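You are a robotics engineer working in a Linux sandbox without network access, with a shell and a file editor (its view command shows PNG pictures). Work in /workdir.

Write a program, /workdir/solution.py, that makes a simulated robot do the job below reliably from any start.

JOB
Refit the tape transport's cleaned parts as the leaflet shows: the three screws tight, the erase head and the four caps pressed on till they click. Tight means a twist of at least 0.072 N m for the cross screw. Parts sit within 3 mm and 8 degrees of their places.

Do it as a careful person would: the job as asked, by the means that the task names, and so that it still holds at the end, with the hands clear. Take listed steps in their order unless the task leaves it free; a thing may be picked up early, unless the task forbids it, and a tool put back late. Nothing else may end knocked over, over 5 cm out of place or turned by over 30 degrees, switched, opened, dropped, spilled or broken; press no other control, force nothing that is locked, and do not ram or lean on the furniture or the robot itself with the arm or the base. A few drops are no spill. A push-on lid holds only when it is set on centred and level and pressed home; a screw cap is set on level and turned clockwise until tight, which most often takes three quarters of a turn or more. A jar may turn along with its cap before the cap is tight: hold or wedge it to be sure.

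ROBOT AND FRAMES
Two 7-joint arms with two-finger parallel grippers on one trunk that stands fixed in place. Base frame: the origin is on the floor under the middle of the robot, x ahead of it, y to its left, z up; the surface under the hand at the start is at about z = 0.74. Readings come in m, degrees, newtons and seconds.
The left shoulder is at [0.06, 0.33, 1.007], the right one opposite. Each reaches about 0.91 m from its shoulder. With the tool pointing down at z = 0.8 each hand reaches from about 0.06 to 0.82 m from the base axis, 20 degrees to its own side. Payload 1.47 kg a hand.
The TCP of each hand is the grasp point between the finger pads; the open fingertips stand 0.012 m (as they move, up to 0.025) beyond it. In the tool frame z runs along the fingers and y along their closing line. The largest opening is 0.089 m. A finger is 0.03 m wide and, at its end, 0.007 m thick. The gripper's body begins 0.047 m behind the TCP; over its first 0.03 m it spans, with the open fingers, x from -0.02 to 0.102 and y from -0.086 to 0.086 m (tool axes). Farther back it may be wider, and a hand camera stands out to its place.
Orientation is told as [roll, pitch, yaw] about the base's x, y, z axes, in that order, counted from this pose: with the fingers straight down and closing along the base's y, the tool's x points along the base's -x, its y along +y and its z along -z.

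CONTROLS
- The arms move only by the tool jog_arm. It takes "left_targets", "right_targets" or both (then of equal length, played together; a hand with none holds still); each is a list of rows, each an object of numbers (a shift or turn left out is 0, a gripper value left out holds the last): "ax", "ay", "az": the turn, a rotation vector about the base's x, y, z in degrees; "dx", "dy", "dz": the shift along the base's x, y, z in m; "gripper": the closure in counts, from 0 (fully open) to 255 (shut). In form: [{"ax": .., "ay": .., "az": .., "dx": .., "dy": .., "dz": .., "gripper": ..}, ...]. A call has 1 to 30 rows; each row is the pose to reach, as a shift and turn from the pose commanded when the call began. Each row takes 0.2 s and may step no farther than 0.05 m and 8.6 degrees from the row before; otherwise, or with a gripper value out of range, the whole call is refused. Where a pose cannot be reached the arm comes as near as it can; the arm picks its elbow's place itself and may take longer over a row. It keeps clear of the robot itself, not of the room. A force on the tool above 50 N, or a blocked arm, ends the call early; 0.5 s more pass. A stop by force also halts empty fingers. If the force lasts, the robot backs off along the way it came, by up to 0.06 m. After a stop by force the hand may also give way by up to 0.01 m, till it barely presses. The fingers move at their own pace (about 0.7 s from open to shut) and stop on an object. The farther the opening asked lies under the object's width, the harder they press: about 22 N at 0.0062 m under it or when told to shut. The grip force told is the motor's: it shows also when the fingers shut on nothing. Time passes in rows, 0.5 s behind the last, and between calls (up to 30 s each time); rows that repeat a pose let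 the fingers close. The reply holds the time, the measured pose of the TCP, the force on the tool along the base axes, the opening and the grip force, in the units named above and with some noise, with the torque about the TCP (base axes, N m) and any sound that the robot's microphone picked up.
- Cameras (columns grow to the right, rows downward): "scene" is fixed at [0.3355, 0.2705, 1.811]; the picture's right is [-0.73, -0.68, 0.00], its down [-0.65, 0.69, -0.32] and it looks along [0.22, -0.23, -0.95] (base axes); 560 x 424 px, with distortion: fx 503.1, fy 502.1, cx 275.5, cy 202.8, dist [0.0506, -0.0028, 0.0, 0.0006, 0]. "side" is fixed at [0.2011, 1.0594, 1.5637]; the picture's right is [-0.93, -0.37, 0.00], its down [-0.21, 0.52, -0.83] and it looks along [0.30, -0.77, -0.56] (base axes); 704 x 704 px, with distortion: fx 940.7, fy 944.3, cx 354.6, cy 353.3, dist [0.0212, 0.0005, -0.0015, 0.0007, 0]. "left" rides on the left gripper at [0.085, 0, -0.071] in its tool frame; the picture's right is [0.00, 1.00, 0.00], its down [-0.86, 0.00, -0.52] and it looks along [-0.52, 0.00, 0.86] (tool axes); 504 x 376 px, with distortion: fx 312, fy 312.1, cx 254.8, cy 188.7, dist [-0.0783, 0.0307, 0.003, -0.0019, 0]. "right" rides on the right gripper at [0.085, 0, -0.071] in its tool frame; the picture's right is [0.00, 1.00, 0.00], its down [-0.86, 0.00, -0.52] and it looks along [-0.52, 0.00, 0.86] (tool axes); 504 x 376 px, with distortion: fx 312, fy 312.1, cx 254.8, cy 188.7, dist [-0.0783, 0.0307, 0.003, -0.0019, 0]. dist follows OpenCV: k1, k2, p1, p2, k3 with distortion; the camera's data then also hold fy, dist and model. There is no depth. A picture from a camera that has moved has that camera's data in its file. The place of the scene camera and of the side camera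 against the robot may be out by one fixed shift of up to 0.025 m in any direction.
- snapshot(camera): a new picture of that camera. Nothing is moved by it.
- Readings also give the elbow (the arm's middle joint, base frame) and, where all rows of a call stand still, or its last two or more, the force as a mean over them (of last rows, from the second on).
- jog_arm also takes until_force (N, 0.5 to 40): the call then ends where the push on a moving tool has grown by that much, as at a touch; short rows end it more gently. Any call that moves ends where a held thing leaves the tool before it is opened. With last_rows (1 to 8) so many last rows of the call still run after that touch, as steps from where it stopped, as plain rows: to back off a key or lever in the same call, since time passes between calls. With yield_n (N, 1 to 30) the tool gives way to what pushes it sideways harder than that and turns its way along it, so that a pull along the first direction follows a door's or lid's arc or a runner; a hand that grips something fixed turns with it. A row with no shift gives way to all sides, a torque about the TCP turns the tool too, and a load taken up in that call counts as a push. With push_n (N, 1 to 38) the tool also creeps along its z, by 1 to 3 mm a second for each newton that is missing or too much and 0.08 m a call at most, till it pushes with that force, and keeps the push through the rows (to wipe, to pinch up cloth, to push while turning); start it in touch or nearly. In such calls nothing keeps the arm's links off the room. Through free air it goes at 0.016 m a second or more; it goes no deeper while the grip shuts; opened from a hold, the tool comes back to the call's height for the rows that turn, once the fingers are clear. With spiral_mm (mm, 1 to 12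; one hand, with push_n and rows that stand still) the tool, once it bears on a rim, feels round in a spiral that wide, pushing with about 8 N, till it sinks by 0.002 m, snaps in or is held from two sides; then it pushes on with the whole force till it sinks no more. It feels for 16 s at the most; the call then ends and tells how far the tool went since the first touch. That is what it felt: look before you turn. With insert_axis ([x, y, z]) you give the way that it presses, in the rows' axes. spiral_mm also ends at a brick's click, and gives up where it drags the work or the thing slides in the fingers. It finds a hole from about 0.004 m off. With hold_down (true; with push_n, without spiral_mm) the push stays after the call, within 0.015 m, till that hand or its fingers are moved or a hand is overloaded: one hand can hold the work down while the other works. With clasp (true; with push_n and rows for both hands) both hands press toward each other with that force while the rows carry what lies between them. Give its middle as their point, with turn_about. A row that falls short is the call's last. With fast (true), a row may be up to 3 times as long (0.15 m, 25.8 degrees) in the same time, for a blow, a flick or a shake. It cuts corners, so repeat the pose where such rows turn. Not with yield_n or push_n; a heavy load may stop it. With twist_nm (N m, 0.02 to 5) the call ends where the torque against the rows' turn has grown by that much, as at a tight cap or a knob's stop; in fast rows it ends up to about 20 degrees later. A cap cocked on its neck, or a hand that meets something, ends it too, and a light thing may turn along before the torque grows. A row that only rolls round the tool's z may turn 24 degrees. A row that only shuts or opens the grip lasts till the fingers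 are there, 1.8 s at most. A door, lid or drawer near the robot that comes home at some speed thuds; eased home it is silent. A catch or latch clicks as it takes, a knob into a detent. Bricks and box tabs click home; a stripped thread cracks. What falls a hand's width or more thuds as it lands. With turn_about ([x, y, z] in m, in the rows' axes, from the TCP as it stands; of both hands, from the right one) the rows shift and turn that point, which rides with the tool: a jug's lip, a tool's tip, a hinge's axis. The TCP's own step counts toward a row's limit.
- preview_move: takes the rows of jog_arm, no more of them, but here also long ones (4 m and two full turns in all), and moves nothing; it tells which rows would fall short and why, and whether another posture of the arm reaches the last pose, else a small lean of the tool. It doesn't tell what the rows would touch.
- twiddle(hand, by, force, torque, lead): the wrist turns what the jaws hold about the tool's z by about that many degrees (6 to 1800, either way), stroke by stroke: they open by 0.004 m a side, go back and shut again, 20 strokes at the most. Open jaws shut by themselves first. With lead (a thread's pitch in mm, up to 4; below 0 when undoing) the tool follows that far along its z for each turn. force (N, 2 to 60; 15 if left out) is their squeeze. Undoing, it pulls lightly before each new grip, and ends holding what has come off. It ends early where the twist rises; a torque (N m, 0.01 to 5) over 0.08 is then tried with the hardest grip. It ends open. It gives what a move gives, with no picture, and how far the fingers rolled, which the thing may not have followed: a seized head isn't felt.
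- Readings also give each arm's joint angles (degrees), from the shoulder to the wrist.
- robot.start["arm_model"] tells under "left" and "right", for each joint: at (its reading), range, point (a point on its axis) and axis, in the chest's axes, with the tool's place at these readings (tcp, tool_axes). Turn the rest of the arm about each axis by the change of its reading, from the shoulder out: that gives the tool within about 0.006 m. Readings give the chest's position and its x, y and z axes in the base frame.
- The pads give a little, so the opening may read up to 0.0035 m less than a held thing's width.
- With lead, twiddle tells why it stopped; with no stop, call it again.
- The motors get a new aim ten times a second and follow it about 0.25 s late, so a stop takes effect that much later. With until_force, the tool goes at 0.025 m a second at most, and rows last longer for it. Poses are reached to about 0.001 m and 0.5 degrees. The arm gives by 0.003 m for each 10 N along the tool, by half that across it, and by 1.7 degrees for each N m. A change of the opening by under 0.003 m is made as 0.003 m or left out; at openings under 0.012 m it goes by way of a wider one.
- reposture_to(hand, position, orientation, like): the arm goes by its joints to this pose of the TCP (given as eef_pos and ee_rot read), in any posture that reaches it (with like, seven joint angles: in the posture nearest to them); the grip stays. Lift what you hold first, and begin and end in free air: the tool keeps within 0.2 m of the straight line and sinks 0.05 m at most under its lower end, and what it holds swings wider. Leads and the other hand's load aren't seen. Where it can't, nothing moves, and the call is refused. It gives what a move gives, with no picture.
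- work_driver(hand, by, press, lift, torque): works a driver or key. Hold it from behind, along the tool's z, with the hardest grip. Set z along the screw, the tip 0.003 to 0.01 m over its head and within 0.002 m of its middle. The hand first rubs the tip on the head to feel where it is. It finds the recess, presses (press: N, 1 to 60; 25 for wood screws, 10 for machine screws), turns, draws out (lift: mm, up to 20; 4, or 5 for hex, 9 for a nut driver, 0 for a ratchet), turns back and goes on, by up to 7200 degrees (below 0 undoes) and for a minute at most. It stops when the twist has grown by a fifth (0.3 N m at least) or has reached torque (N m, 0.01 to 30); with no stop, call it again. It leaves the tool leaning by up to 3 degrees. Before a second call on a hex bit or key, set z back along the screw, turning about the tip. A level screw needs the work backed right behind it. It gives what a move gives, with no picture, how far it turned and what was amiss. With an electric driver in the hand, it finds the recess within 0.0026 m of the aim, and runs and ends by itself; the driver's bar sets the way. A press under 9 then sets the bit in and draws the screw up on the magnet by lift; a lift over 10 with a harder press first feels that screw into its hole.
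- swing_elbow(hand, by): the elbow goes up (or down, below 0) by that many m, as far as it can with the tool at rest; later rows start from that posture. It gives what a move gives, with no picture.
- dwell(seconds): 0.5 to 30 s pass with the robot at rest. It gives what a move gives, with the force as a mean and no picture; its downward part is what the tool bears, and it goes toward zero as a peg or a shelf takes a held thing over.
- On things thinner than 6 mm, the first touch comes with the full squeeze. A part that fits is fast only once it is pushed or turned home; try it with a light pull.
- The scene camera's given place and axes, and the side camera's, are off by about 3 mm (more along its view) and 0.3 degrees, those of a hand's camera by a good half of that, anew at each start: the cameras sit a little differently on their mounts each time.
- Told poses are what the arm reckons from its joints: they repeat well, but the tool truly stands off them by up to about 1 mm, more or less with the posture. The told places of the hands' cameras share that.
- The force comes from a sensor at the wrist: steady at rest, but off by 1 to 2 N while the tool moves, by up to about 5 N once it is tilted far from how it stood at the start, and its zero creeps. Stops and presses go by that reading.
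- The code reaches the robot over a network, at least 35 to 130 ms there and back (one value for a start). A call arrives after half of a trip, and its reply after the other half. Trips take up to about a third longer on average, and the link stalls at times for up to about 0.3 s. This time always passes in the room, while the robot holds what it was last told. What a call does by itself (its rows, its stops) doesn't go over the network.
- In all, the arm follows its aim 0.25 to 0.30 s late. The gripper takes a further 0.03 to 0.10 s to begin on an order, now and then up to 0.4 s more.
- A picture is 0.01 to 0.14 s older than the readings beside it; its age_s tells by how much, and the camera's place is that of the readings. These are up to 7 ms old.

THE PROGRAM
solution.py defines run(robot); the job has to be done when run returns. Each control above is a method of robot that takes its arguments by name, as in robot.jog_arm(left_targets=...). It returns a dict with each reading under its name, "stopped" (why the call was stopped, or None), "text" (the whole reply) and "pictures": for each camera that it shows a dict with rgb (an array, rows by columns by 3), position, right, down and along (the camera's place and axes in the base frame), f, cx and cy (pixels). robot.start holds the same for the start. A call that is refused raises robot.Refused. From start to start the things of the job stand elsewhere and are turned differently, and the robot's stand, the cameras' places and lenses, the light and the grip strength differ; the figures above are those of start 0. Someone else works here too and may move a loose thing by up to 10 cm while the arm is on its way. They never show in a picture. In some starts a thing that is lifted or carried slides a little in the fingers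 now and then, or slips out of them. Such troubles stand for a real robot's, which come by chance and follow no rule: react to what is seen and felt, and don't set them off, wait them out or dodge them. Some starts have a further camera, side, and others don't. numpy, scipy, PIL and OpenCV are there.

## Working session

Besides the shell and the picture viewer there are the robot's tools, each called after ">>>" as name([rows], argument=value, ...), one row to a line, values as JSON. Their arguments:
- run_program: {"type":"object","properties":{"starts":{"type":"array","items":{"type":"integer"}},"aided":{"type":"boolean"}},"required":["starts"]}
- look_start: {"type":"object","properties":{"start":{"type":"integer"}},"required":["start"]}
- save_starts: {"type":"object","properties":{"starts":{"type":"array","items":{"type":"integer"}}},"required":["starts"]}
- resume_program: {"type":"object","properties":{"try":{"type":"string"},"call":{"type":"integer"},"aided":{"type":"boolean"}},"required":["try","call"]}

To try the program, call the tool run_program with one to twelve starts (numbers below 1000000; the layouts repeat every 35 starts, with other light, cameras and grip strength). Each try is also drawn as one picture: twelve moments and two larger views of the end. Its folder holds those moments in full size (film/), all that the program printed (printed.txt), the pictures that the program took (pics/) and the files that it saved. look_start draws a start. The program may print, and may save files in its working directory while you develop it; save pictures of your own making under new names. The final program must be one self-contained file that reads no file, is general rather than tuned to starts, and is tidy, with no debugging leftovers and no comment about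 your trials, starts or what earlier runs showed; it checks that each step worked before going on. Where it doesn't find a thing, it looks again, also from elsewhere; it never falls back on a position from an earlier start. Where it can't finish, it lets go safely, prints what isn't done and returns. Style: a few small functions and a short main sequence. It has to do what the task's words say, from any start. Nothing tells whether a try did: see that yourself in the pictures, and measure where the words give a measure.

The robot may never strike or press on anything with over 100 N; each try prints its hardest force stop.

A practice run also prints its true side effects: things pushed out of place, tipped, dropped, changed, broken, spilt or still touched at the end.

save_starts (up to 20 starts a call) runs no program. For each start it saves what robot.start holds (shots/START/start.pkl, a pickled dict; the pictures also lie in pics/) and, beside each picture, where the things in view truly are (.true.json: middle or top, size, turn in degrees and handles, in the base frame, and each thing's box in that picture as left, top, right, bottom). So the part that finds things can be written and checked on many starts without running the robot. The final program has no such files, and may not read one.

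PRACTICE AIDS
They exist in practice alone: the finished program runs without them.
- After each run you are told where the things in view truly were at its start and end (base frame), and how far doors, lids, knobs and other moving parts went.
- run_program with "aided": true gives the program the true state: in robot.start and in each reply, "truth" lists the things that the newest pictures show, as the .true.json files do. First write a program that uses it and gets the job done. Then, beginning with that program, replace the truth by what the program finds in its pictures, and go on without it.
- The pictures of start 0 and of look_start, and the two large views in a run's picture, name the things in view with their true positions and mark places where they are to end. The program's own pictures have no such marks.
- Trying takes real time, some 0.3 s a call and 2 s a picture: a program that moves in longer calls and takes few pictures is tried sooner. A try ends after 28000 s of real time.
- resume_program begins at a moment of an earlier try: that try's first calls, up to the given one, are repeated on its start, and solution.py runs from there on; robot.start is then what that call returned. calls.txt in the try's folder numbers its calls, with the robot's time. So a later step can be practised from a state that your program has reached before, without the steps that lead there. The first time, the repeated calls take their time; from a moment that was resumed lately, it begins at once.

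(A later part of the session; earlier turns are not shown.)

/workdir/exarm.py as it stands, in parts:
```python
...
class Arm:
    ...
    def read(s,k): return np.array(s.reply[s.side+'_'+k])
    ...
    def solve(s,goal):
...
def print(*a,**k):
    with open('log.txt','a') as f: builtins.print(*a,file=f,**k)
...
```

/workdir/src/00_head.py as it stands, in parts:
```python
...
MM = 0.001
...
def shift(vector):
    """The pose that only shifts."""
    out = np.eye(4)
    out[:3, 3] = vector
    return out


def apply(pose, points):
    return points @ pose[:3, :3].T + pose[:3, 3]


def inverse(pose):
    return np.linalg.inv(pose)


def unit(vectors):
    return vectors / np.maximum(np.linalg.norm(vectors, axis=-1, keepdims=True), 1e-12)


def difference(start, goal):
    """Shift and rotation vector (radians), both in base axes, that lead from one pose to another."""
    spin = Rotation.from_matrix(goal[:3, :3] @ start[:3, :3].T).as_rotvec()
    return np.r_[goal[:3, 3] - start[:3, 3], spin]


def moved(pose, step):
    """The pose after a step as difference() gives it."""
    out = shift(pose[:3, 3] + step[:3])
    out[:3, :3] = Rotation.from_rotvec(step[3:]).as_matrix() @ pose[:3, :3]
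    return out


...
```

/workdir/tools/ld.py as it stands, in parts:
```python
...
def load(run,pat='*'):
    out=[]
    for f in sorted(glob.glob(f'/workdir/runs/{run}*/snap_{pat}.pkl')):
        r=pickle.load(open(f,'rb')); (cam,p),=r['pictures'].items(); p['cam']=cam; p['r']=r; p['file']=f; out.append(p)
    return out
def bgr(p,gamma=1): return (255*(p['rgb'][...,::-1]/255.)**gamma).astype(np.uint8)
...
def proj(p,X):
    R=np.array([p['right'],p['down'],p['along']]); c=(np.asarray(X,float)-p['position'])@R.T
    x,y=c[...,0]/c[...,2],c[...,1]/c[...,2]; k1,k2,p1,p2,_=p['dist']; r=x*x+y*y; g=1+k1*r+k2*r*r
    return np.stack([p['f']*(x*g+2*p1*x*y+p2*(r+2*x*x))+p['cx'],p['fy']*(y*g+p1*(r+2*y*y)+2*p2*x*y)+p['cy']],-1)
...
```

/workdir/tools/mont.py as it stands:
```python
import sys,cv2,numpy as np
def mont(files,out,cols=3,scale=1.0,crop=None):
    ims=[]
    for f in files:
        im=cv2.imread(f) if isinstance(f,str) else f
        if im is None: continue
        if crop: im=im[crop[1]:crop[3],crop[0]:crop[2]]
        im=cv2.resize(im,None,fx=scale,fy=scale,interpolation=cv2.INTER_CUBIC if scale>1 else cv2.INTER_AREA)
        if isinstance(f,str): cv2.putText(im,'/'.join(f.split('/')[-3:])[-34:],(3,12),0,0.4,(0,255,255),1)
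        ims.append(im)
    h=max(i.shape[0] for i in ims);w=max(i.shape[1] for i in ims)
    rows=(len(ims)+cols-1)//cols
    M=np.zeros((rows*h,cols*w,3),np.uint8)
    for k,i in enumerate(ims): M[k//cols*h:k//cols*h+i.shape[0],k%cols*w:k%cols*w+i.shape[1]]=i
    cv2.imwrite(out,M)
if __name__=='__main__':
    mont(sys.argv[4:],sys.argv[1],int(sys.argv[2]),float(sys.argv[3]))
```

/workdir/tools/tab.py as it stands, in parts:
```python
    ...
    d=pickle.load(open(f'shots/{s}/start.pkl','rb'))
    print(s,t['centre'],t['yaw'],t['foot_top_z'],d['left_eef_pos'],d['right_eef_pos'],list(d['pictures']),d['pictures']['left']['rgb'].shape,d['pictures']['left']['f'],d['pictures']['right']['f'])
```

View /workdir/v/a.png

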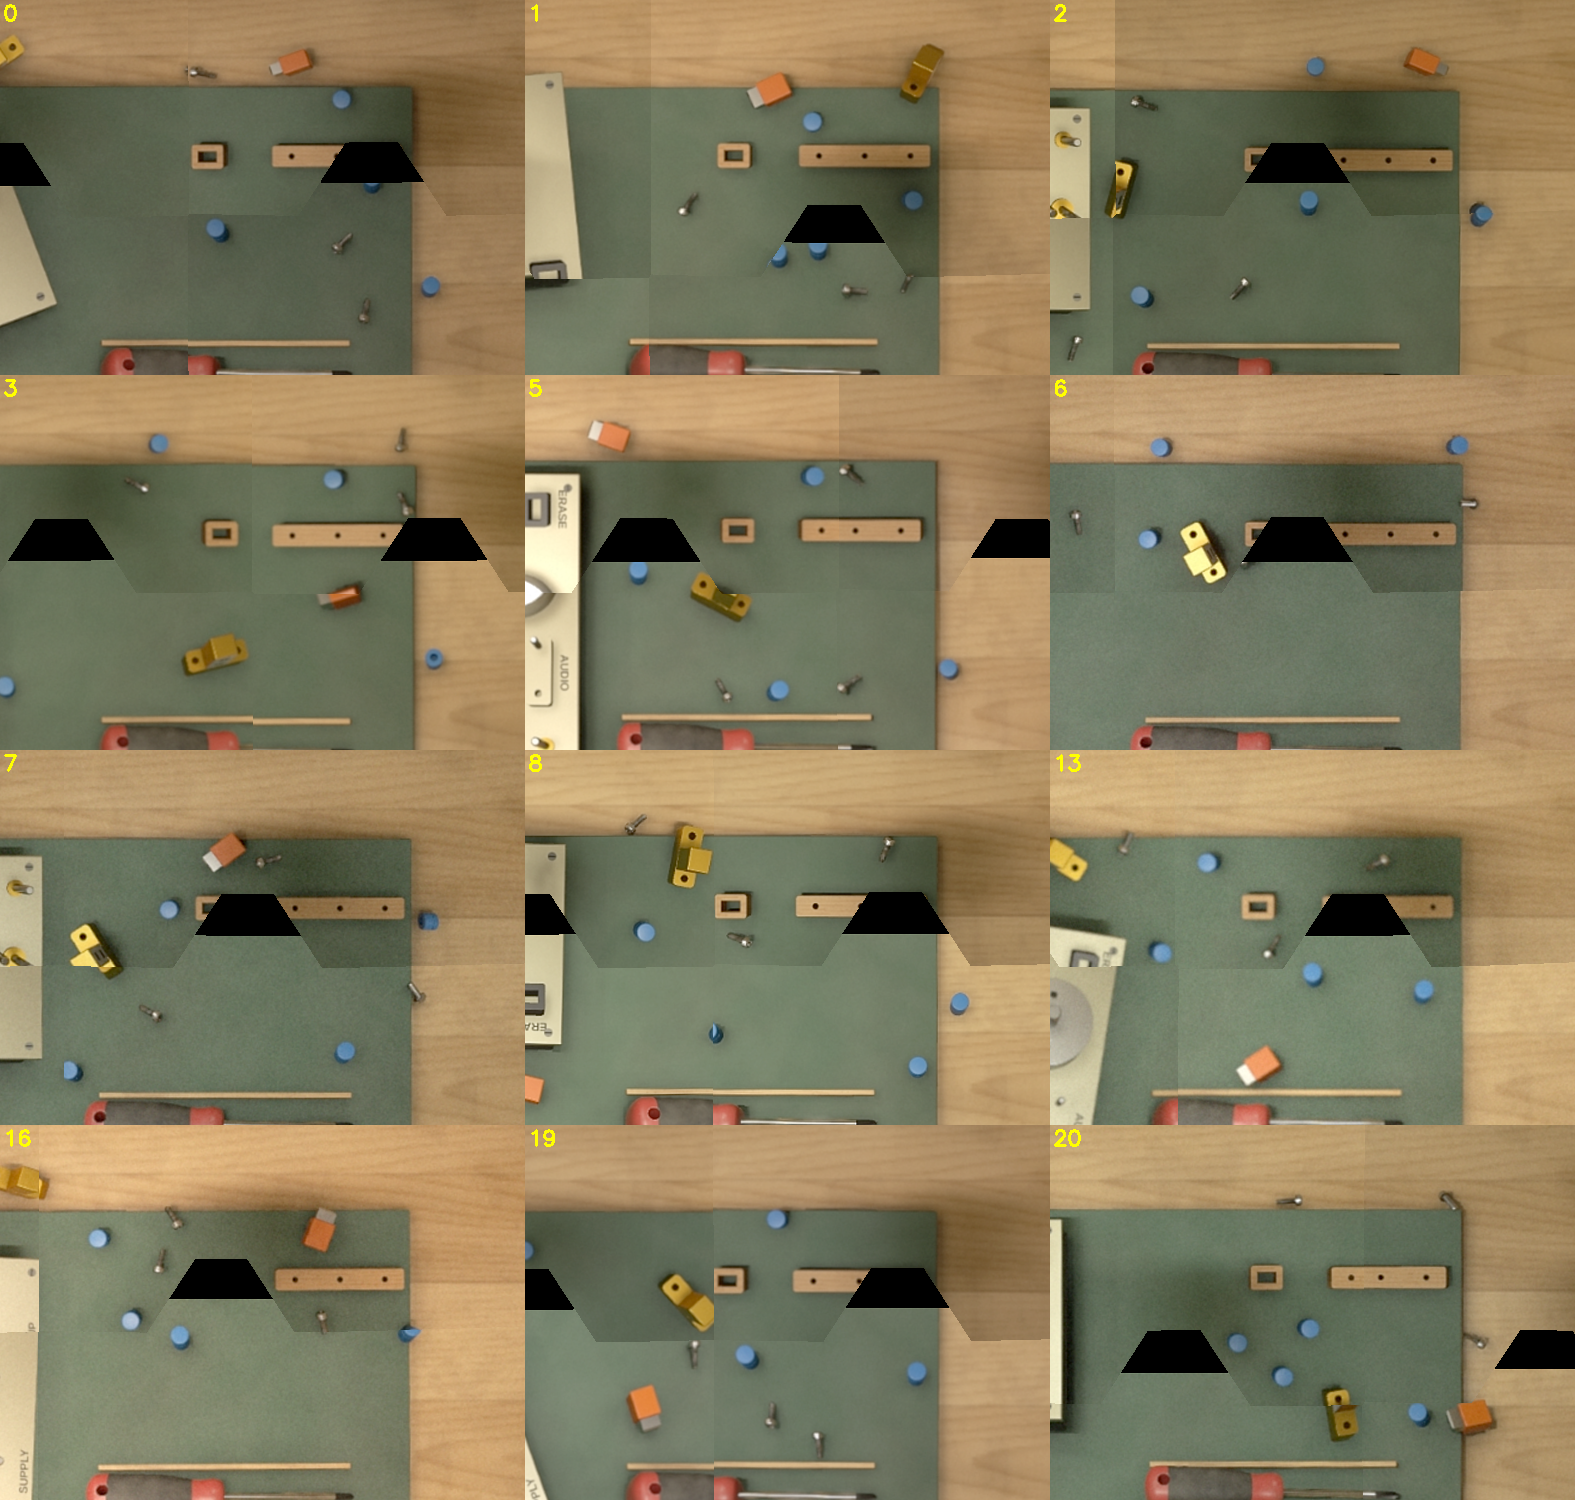

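```bash
cd /workdir; cat > src/10_shapes.py <<'E'

# ---------------------------------------------------------------- shapes (sizes in mm)

def prism(outline, z0, z1, side, top=None, taper=1.0):
    """A convex solid over an anticlockwise outline: its faces as (corners, colour), and if it is round."""
    outline = np.array(outline, float)
    middle = outline.mean(0)
    low = np.c_[outline, np.full(len(outline), z0)] * MM
    high = np.c_[middle + taper * (outline - middle), np.full(len(outline), z1)] * MM
    walls = [(np.array([low[i - 1], low[i], high[i], high[i - 1]]), side) for i in range(len(low))]
    return [(low[::-1], top or side), (high, top or side)] + walls


def rod(x, y, radius, z0, z1, side, top=None, taper=1.0):
    around = np.linspace(0, 2 * np.pi, 36 if radius > 12 else 20, endpoint=False)
    radius = radius * (1 + around[1] ** 2 / 12)
    return prism(np.c_[x + radius * np.cos(around), y + radius * np.sin(around)], z0, z1, side, top, taper)


def block(x, y, width, depth, z0, z1, side, top=None):
    corners = np.array([[-1, -1], [1, -1], [1, 1], [-1, 1]]) * [width / 2, depth / 2]
    return prism(corners + [x, y], z0, z1, side, top)


def face_points(corners, gap):
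    """Points spread over a convex face, about a gap apart."""
    middle = corners.mean(0)
    along = unit(corners[1] - corners[0])
    axes = np.array([along, np.cross(unit(np.cross(along, corners[2] - corners[1])), along)])
    flat = (corners - middle) @ axes.T
    low, size = flat.min(0), np.ptp(flat, axis=0)
    counts = np.maximum(1, np.round(size / gap)).astype(int)
    grid = low + (np.indices(counts).reshape(2, -1).T + 0.5) * size / counts
    sides, arms = np.roll(flat, -1, 0) - flat, grid[:, None] - flat
    inside = (sides[:, 0] * arms[..., 1] - sides[:, 1] * arms[..., 0] >= 0).all(1)
    return middle + grid[inside] @ axes, np.prod(size / counts)


class Shape:
    """A thing made of convex solids, with points on its edges and on its skin."""

    def __init__(self, solids, gap=1.5, edge_gap=None):
        self.solids = solids
        self.starts = np.cumsum([0] + [len(solid) for solid in solids[:-1]])
        faces = [face for solid in solids for face in solid]
        self.normals = unit(np.array([np.cross(c[1] - c[0], c[2] - c[1]) for c, _ in faces]))
        self.offsets = np.array([normal @ c[0] for normal, (c, _) in zip(self.normals, faces)])
        self.corners = np.vstack([c for c, _ in faces])
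        self.middle = (self.corners.min(0) + self.corners.max(0)) / 2
        self.radius = np.linalg.norm(self.corners - self.middle, axis=1).max()
        self.find_edges((edge_gap or gap) * MM)
        spread = [face_points(c, gap * MM) for c, _ in faces]
        owner = np.concatenate([np.full(len(points), i) for i, (points, _) in enumerate(spread)])
        skin = np.vstack([points for points, _ in spread])
        bare = self.distance(skin + 0.02 * MM * self.normals[owner]) > 0
        self.skin, owner = skin[bare], owner[bare]
        self.skin_area = self.normals[owner] * np.array([area for _, area in spread])[owner, None]
        self.skin_colour = np.array([colour for _, colour in faces])[owner]

    def find_edges(self, gap):
        rows = []
        for start, solid in zip(self.starts, self.solids):
            count = len(solid) - 2
            for i, (wall, _) in enumerate(solid[2:]):
                for a, b, other in ((0, 1, 0), (2, 3, 1), (1, 2, 2 + (i + 1) % count)):
                    steps = int(round(np.linalg.norm(wall[b] - wall[a]) / gap)) or int(other < 2)
                    rows += [[*(wall[a] + (wall[b] - wall[a]) * (k + 0.5) / steps), *unit(wall[b] - wall[a]),
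                              start + 2 + i, start + other] for k in range(steps)]
        rows = np.array(rows)
        self.edge_points, self.edge_ways, self.edge_faces = rows[:, :3], rows[:, 3:6], rows[:, 6:].astype(int)
        self.edge_sharp = np.prod(self.normals[self.edge_faces], axis=1).sum(1) < 0.85

    def distance(self, points):
        """How far points lie outside (at the least), or inside if below 0."""
        heights = points @ self.normals.T - self.offsets
        return np.maximum.reduceat(heights, self.starts, axis=1).min(1)

    def hides(self, eye, points):
        """Which points lie behind the shape, seen from the eye."""
        slope = (points - eye) @ self.normals.T
        reach = (self.offsets - self.normals @ eye) / np.where(slope == 0, 1e-12, slope)
        enter = np.maximum.reduceat(np.where(slope < 0, reach, 0), self.starts, axis=1)
        leave = np.minimum.reduceat(np.where(slope >= 0, reach, 1), self.starts, axis=1)
        return (enter + 0.002 < leave).any(1)

    def edges_seen(self, eye):
        """Indices of the edge points that show from the eye: creases and outlines."""
        front = (self.normals @ eye > self.offsets)[self.edge_faces]
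        shown = np.flatnonzero(np.where(self.edge_sharp, front.any(1), front[:, 0] != front[:, 1]))
        return shown[~self.hides(eye, self.edge_points[shown])]

E
cat > src/20_view.py <<'E'

# ---------------------------------------------------------------- seeing

class View:
    """A picture, the place of its camera, and what stands in the camera's way as (shape, pose)."""

    def __init__(self, picture, correction=np.eye(4), screens=()):
        pose = shift(picture["position"])
        pose[:3, :3] = np.transpose([picture["right"], picture["down"], picture["along"]])
        self.pose = correction @ pose
        self.eye = self.pose[:3, 3]
        self.lens = np.array([[picture["f"], 0, picture["cx"]], [0, picture["fy"], picture["cy"]], [0, 0, 1]])
        self.dist = np.array(picture["dist"], float)
        self.image = cv2.GaussianBlur(picture["rgb"].astype(np.float32), (0, 0), 0.6)
        self.screens = list(screens)

    def project(self, points):
        local = (points - self.eye) @ self.pose[:3, :3]
        flat = np.clip(local[..., :2] / np.maximum(local[..., 2:], 1e-3), -1.5, 1.5)
        x, y = flat[..., 0], flat[..., 1]
        k1, k2, p1, p2 = self.dist[:4]
        r2 = x * x + y * y
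        gain = 1 + k1 * r2 + k2 * r2 * r2 + 2 * p1 * y + 2 * p2 * x
        return np.stack([x * gain + p2 * r2, y * gain + p1 * r2], -1) * self.lens[[0, 1], [0, 1]] + self.lens[:2, 2]

    def on_plane(self, pixels, height):
        """Where the rays through pixels meet a level plane."""
        flat = cv2.undistortPoints(np.reshape(pixels, (-1, 1, 2)).astype(float), self.lens, self.dist)[:, 0]
        rays = np.c_[flat, np.ones(len(flat))] @ self.pose[:3, :3].T
        return self.eye + rays * (height - self.eye[2]) / np.minimum(rays[:, 2:], -1e-3)

    def shows(self, points, border=3):
        """Which points lie in the picture and behind none of the screens."""
        pixels = self.project(points)
        free = ((pixels > border) & (pixels < np.array(self.image.shape[1::-1]) - 1 - border)).all(1)
        for shape, pose in self.screens:
            if free.any():
                back = inverse(pose)
                free[free] = ~shape.hides(apply(back, self.eye), apply(back, points[free]))
        return free


def sample(image, pixels):
    pixels = pixels.astype(np.float32)
    return cv2.remap(image, pixels[..., 0], pixels[..., 1], cv2.INTER_LINEAR, borderMode=cv2.BORDER_REPLICATE)


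def match_edges(view, shape, pose, spread):
    """For each edge point in sight: index, normal in the picture, pixels to the likeliest edge, its strength."""
    index = shape.edges_seen(apply(inverse(pose), view.eye))
    index = index[view.shows(apply(pose, shape.edge_points[index]))]
    if not len(index):
        return index, np.zeros((0, 2)), np.zeros(0), np.zeros(0)
    pixels = view.project(apply(pose, shape.edge_points[index]))
    way = unit(view.project(apply(pose, shape.edge_points[index] + MM * shape.edge_ways[index])) - pixels)
    normal = way[:, ::-1] * [1, -1]
    steps = np.arange(-np.ceil(2.5 * spread) - 1, np.ceil(2.5 * spread) + 1.1, 0.5)
    line = pixels[:, None] + steps[:, None] * normal[:, None]
    colours = sum(sample(view.image, line + side * way[:, None]) for side in (-0.7, 0, 0.7)) / 3
    change = np.linalg.norm(colours[:, 2:] - colours[:, :-2], axis=2)
    before, here, after, steps = change[:, :-2], change[:, 1:-1], change[:, 2:], steps[2:-2]
    strength = here / (here + 4 + 0.12 * colours[:, 2:-2].mean(2))
    merit = strength ** 2 * ((here >= before) & (here >= after)) * np.exp(-0.5 * (steps / spread) ** 2)
    best = np.arange(len(index)), merit.argmax(1)
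    refined = 0.25 * (after - before)[best] / np.maximum((2 * here - before - after)[best], 1e-3)
    return index, normal, steps[best[1]] + np.clip(refined, -0.25, 0.25), strength[best] * (merit[best] > 0)


def fit(shape, pose, views, slack, spreads=(4, 3, 2, 1.5, 1, 1)):
    """Moves a shape till its edges lie on those in the views; slack is the 6 x 6 leeway of the first guess.

    Gives the pose and how well the edges agree, from 0 to 1."""
    start = pose = pose @ shift(shape.middle)
    home, stiffness, quality = shift(-shape.middle), np.linalg.inv(slack @ slack.T), 0.0
    for spread in spreads:
        rows, gaps, strengths = [], [], []
        for view in views:
            index, normal, gap, strength = match_edges(view, shape, pose @ home, spread)
            points = shape.edge_points[index] - shape.middle
            nudged = view.project(np.array([apply(moved(pose, 1e-5 * step), points) for step in np.eye(7, 6)]))
            rows.append(((nudged[:6] - nudged[6]) * normal).sum(2).T / 1e-5)
            gaps.append(gap)
            strengths.append(strength)
        rows, gaps, strengths = np.vstack(rows), np.concatenate(gaps), np.concatenate(strengths)
        if len(gaps) < 8:
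            return start @ home, 0.0
        step, pull = np.zeros(6), stiffness @ difference(pose, start)
        for _ in range(4):
            weights = strengths ** 2 / (1 + ((gaps - rows @ step) / (0.5 * spread)) ** 2) / spread ** 2
            step = np.linalg.solve((rows.T * weights) @ rows + stiffness, (rows.T * weights) @ gaps + pull)
        pose = moved(pose, step)
        quality = np.mean(strengths * np.exp(-0.5 * ((gaps - rows @ step) / 0.7) ** 2))
    return pose @ home, quality


def leeway(millimetres, degrees, axes=np.eye(3)):
    """The slack of fit(): how far a guess may be off along and about the given axes."""
    sizes = np.r_[np.ones(3) * millimetres * MM, np.radians(np.ones(3) * degrees)]
    return np.kron(np.eye(2), axes[:3, :3]) * sizes

E
cat > tools/dev.py <<'E'
import sys,glob,os; sys.path.insert(0,'/workdir/tools')
from ld import load,bgr,ortho,grid
from mont import mont
def use(*names):
    g={}
    for n in names: exec(compile(open(f'/workdir/src/{n}.py').read(),n,'exec'),g)
    return g
import numpy as np,cv2
np.set_printoptions(suppress=True,linewidth=200,precision=4)
def overlay(g,view,items,scale=4,box=None,gamma=.7,pad=14,size=None):
    pts=[]
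    for shape,pose in items:
        i=shape.edges_seen(g['apply'](g['inverse'](pose),view.eye)); P=g['apply'](pose,shape.edge_points[i]); P=P[view.shows(P)]; pts.append(view.project(P))
    allp=np.vstack(pts)
    if box is None:
        if len(allp)==0: box=(0,0,504,376)
        else: box=(max(0,int(allp[:,0].min())-pad),max(0,int(allp[:,1].min())-pad),int(allp[:,0].max())+pad,int(allp[:,1].max())+pad)
    im=(255*(view.image[box[1]:box[3],box[0]:box[2],::-1]/255)**gamma).astype(np.uint8)
    if size: scale=size/max(im.shape[:2])
    im=cv2.resize(im,None,fx=scale,fy=scale,interpolation=cv2.INTER_CUBIC)
    for k,uv in enumerate(pts):
        for u,v in (uv-box[:2]+.5)*scale-.5: cv2.circle(im,(int(u*16),int(v*16)),12,[(255,0,255),(0,255,0),(255,255,0)][k%3],-1,cv2.LINE_AA,4)
    return im
def toolpose(g,r,side):
    a,b,c=r[side+'_ee_rot']; return g['shift'](r[side+'_eef_pos'])@g['turn'](g['Z'],c)@g['turn'](g['Y'],b)@g['turn'](g['X'],a)@g['turn'](g['Y'],180)
E
cat > m1.py <<'E'
import sys; sys.path.insert(0,'tools')
from dev import *
g=use('00_head','10_shapes','20_view'); globals().update(g)
P=load('004','*own')+load('004','000*')
for p in P+load('005_start1','000*')+load('005_start1','004*'):
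    T=toolpose(g,p['r'],p['cam']); v=View(p); C=inverse(T)@v.pose; print(p['r'][p['cam']+'_width'],C[:3,3],C[:3,2],C[:3,0])
mont([bgr(P[i],.45)[190:,100:400] for i in (4,0,1,3)],'v/a.png',2,3)
E
python3 m1.py
```

```text
Traceback (most recent call last):
  File "/workdir/m1.py", line 6, in <module>
    T=toolpose(g,p['r'],p['cam']); v=View(p); C=inverse(T)@v.pose; print(p['r'][p['cam']+'_width'],C[:3,3],C[:3,2],C[:3,0])
  File "/workdir/tools/dev.py", line 25, in toolpose
    a,b,c=r[side+'_ee_rot']; return g['shift'](r[side+'_eef_pos'])@g['turn'](g['Z'],c)@g['turn'](g['Y'],b)@g['turn'](g['X'],a)@g['turn'](g['Y'],180)
          ~^^^^^^^^^^^^^^^^
KeyError: 'right_ee_rot'
```

View /workdir/v/a.png

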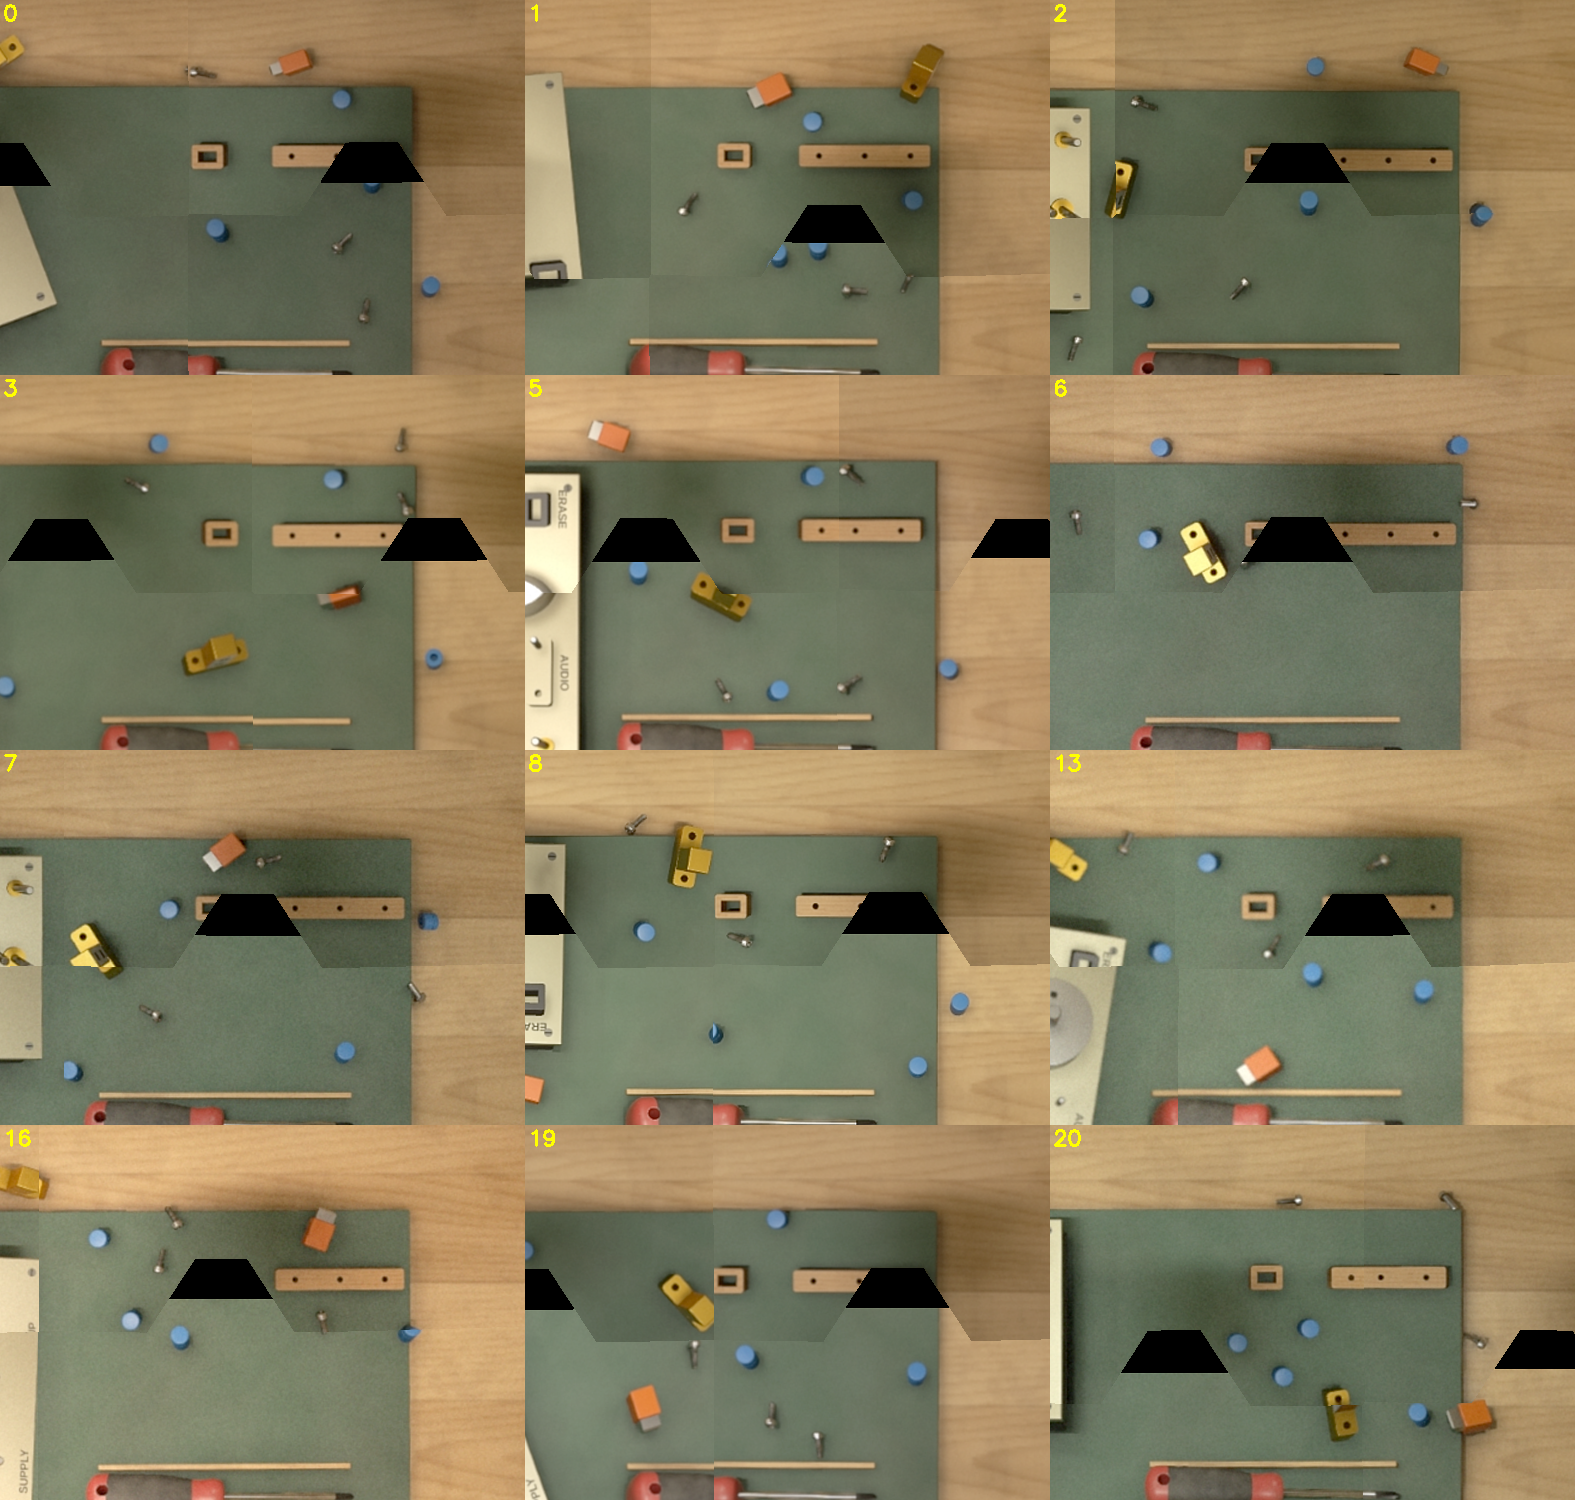

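```bash
cd /workdir; cat > m1.py <<'E'
import sys,pickle; sys.path.insert(0,'tools')
from dev import *
g=use('00_head','10_shapes','20_view'); globals().update(g)
P=load('004','*own')+load('004','000*')
print({k:v for k,v in P[0]['r'].items() if k!='pictures'})
for s in list(range(0,9)):
    d=pickle.load(open(f'shots/{s}/start.pkl','rb'))
    for c in ('left','right'):
        T=toolpose(g,d,c); v=View(d['pictures'][c]); C=inverse(T)@v.pose
        im=v.image.mean(2); m=im[225:262]<45
        L=np.argwhere(m[:,90:150]); R=np.argwhere(m[:,360:420])
        print(s,c,C[:3,3],C[:3,2],C[:3,0],L[0]+[225,90],R[0]+[225,360])
mont([bgr(P[i],.45)[190:,100:400] for i in (4,0,1,3)],'v/a.png',2,2.5)
E
python3 m1.py
```

```text
{'stopped': None, 'text': 'taken', 'taken': ''}
0 left [ 0.086  -0.0004 -0.0707] [-0.5177  0.001   0.8556] [-0.0007  1.     -0.0015] [239 149] [246 406]
0 right [ 0.0845  0.0001 -0.0709] [-0.5182  0.0005  0.8553] [-0.0003  1.     -0.0006] [228 146] [225 360]
1 left [ 0.0859 -0.0004 -0.0702] [-0.518   0.0001  0.8554] [-0.0018  1.     -0.0012] [225 121] [238 391]
1 right [ 0.0844 -0.0002 -0.0707] [-0.518   0.0008  0.8554] [-0.0017  1.     -0.0019] [247 104] [247 397]
2 left [ 0.0848 -0.001  -0.0708] [-0.5167 -0.0006  0.8563] [-0.0008  1.      0.0002] [228 101] [239 386]
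2 right [ 0.0848  0.0006 -0.0711] [-0.517   0.0001  0.856 ] [-0.0003  1.     -0.0004] [225 113] [241 389]
3 left [ 0.0847  0.0008 -0.0705] [-0.5159 -0.0001  0.8567] [0.0021 1.     0.0013] [230 139] [235 360]
3 right [ 0.0852 -0.0006 -0.0709] [-0.5163  0.0008  0.8564] [0.0023 1.     0.0004] [231 114] [225 389]
4 left [ 0.0858  0.0008 -0.0704] [-0.5172 -0.0017  0.8559] [-0.0002  1.      0.0019] [225 113] [225 374]
4 right [ 0.0852 -0.0005 -0.0709] [-0.5176 -0.0022  0.8557] [-0.0011  1.      0.0019] [229 149] [225 393]
5 left [ 0.0841 -0.0004 -0.0706] [-0.5171 -0.0005  0.8559] [-0.001   1.      0.0001] [225  98] [228 363]
5 right [ 0.0855  0.0005 -0.0708] [-0.5171  0.0004  0.8559] [-0.0002  1.     -0.0005] [236 104] [230 370]
6 left [ 0.0852 -0.0013 -0.0705] [-0.5165 -0.0011  0.8563] [-0.0009  1.      0.0008] [232 140] [229 382]
6 right [ 0.0848  0.0005 -0.0709] [-0.5169 -0.001   0.856 ] [-0.001   1.      0.0005] [234 134] [244 387]
7 left [ 0.0855  0.0009 -0.0704] [-0.5175  0.0006  0.8558] [-0.0005  1.     -0.001 ] [229 126] [245 389]
7 right [ 0.0851 -0.0006 -0.0711] [-0.5165  0.0003  0.8563] [-0.0012  1.     -0.0011] [241 107] [225 395]
8 left [ 0.0862 -0.001  -0.0704] [-0.5159  0.0002  0.8567] [ 0.      1.     -0.0001] [240 113] [225 379]
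8 right [ 0.0842  0.0003 -0.071 ] [-0.5166 -0.0005  0.8562] [-0.0009  1.      0.0001] [240 100] [227 393]
```

View /workdir/v/a.png

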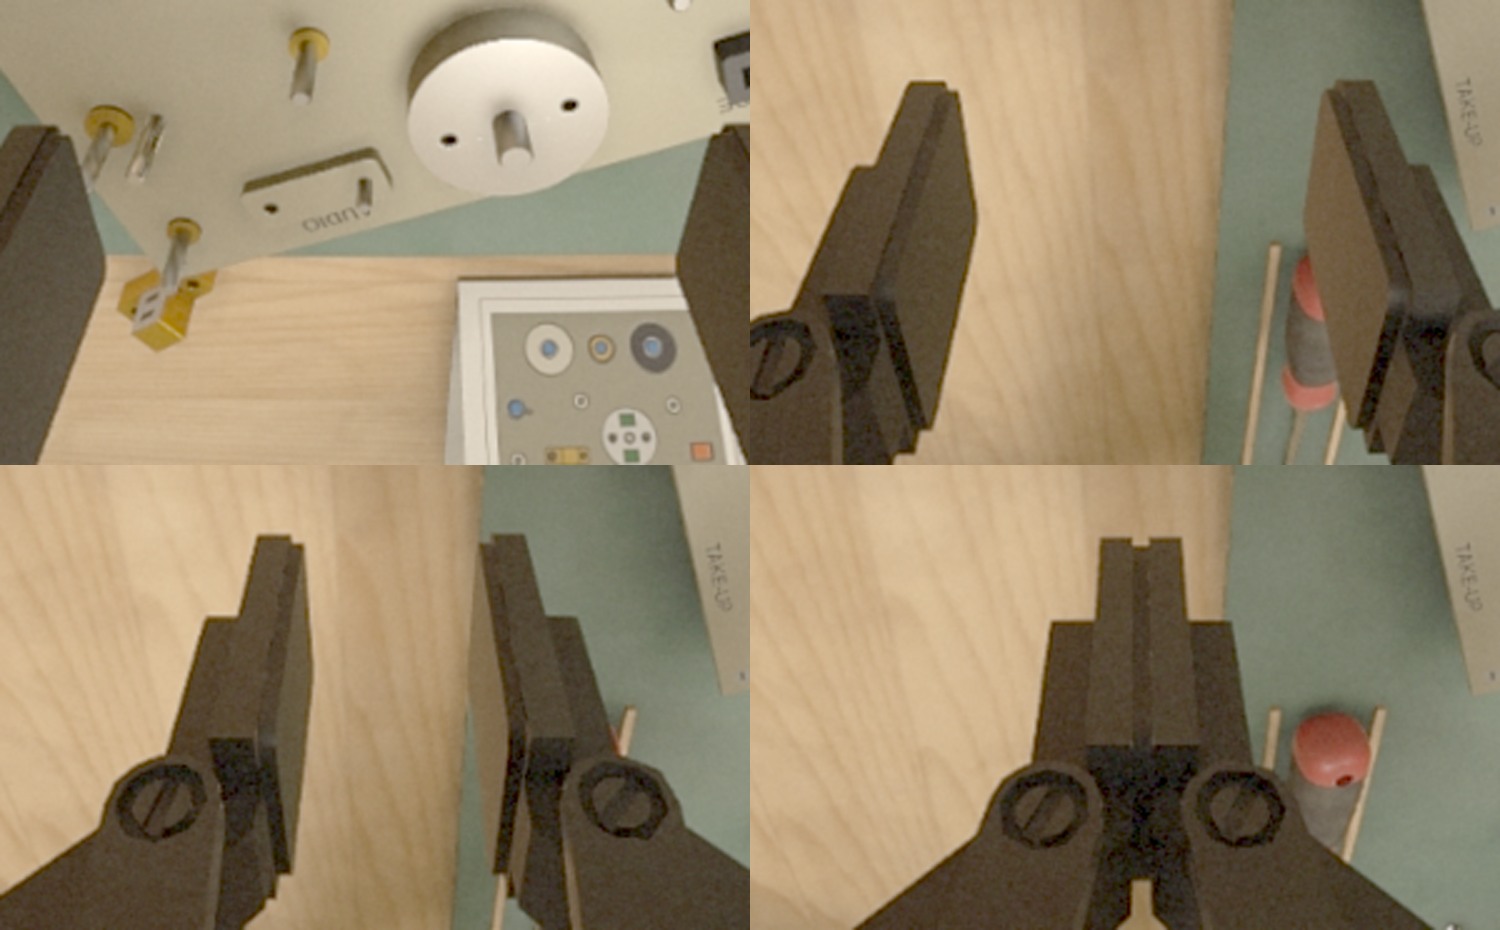

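```bash
cd /workdir; cat > tools/bundle.py <<'E'
from dev import *
def bundle(g,build,params,free,obs,spreads=(3,2,1.5,1,1),prior=None,verbose=True):
    """build(params)->list of (view_index, shape, pose, campose_or_None); obs: views. params dict of floats; free: names."""
    apply,unit=g['apply'],g['unit']; p0=dict(params); params=dict(params)
    for sp in spreads:
        items=build(params); M=[]
        def setcam(v,c):
            if c is not None: v.pose=c; v.eye=c[:3,3]
        for vi,sh,po,c in items:
            v=obs[vi]; setcam(v,c); idx,n,gap,st=g['match_edges'](v,sh,po,sp); M.append((idx,n,gap,st,v.project(apply(po,sh.edge_points[idx])),len(sh.edge_points)))
        J=[]
        for k in free:
            for h in (1e-3,-1e-3):
                q=dict(params); q[k]+=h; col=[]; ok=True
                for (vi,sh,po,c),(idx,n,gap,st,uv,cnt) in zip(build(q),M):
                    if len(sh.edge_points)!=cnt: ok=False;break
                    v=obs[vi]; setcam(v,c); col.append(((v.project(apply(po,sh.edge_points[idx]))-uv)*n).sum(1)/h)
                if ok: break
            J.append(np.concatenate(col))
        J=np.array(J).T; gap=np.concatenate([m[2] for m in M]); st=np.concatenate([m[3] for m in M]); d=np.zeros(len(free))
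        lam=np.array([1/(prior or {}).get(k,3.)**2 for k in free])
        for _ in range(5):
            w=st**2/(1+((gap-J@d)/(.5*sp))**2)/sp**2
            H=(J.T*w)@J+np.diag(lam); d=np.linalg.solve(H,(J.T*w)@gap+lam*np.array([p0[k]-params[k] for k in free]))
        for k,x in zip(free,d): params[k]+=x
        r=gap-J@d
    if verbose: print('n',len(r),'mad',round(float(np.median(np.abs(r[st>.5]))),3),'quality',round(float(np.mean(st*np.exp(-.5*(r/.7)**2))),3))
    sd=np.sqrt(np.diag(np.linalg.inv(H)))
    for vi,sh,po,c in build(params): setcam(obs[vi],c)
    return params,dict(zip(free,sd))
def show(params,sd,keys=None): print('  '.join(f'{k}={params[k]:.2f}'+(f'(±{sd[k]:.1f})' if sd[k]>.25 else '') for k in (keys or sd)))
def fastshape(g):
    S=g['Shape']; cache={}
    class F(S):
        def __init__(s,solids,gap=1.5,edge_gap=None):
            s.solids=solids; s.starts=np.cumsum([0]+[len(x) for x in solids[:-1]]); faces=[f for x in solids for f in x]
            C=np.array([c[:3] for c,_ in faces]); s.normals=g['unit'](np.cross(C[:,1]-C[:,0],C[:,2]-C[:,1])); s.offsets=(s.normals*C[:,0]).sum(1)
            s.corners=np.vstack([c for c,_ in faces]); s.middle=(s.corners.min(0)+s.corners.max(0))/2; s.find_edges((edge_gap or gap)*.001)
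    return F
E
cat > m1.py <<'E'
import sys,pickle; sys.path.insert(0,'tools')
from dev import *
g=use('00_head','10_shapes','20_view'); globals().update(g)
for run in ['005_start0','005_start1','005_start2','005_start3','006_start5','006_start6','006_start7','006_start8']:
    o=[]
    for p in load(run,'00[0145]*'):
        im=View(p).image.mean(2); 
        def edge(pr):
            d=np.abs(np.diff(pr)); i=d.argmax(); w=d[max(0,i-2):i+3]; return (w*np.arange(max(0,i-2),i+3)[:len(w)]).sum()/w.sum()+.5
        l=edge(im[232:236,222:250].mean(0))+222; r=edge(im[232:236,258:286].mean(0))+258; c=int((l+r)/2)
        t=edge(im[205:232,[c-10,c-9,c+9,c+10]].mean(1))+205
        o.append(f'{p["cam"][0]} {(l+r)/2:.2f} {r-l:.2f} {t:.2f}')
    print(run,o)
E
python3 m1.py
```

```text
005_start0 ['l 259.86 33.28 225.50', 'l 259.91 33.35 225.47', 'r 256.00 35.06 218.28', 'r 256.01 35.24 218.42']
005_start1 ['l 254.96 35.16 216.52', 'l 254.77 35.92 216.52', 'r 248.55 22.83 224.59', 'r 258.45 35.45 224.42']
005_start2 ['l 252.36 34.63 217.38', 'l 252.35 34.68 217.38', 'r 252.98 33.60 223.57', 'r 252.96 33.53 223.49']
005_start3 ['l 253.47 35.66 215.57', 'l 253.42 35.67 215.60', 'r 255.55 33.90 222.43', 'r 255.67 34.82 222.25']
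006_start5 ['l 258.14 34.83 219.74', 'l 258.18 35.33 219.58', 'r 253.77 35.31 214.92', 'r 253.77 35.51 214.78']
006_start6 ['l 256.24 34.63 218.86', 'l 256.22 34.65 218.78', 'r 251.01 34.74 222.57', 'r 251.05 34.63 222.52']
006_start7 ['l 256.67 33.57 223.55', 'l 256.70 33.69 223.54', 'r 254.97 34.55 219.23', 'r 255.02 34.68 219.31']
006_start8 ['l 255.86 35.29 218.89', 'l 255.85 35.36 218.90', 'r 252.79 35.27 217.73', 'r 252.61 35.91 217.62']
```

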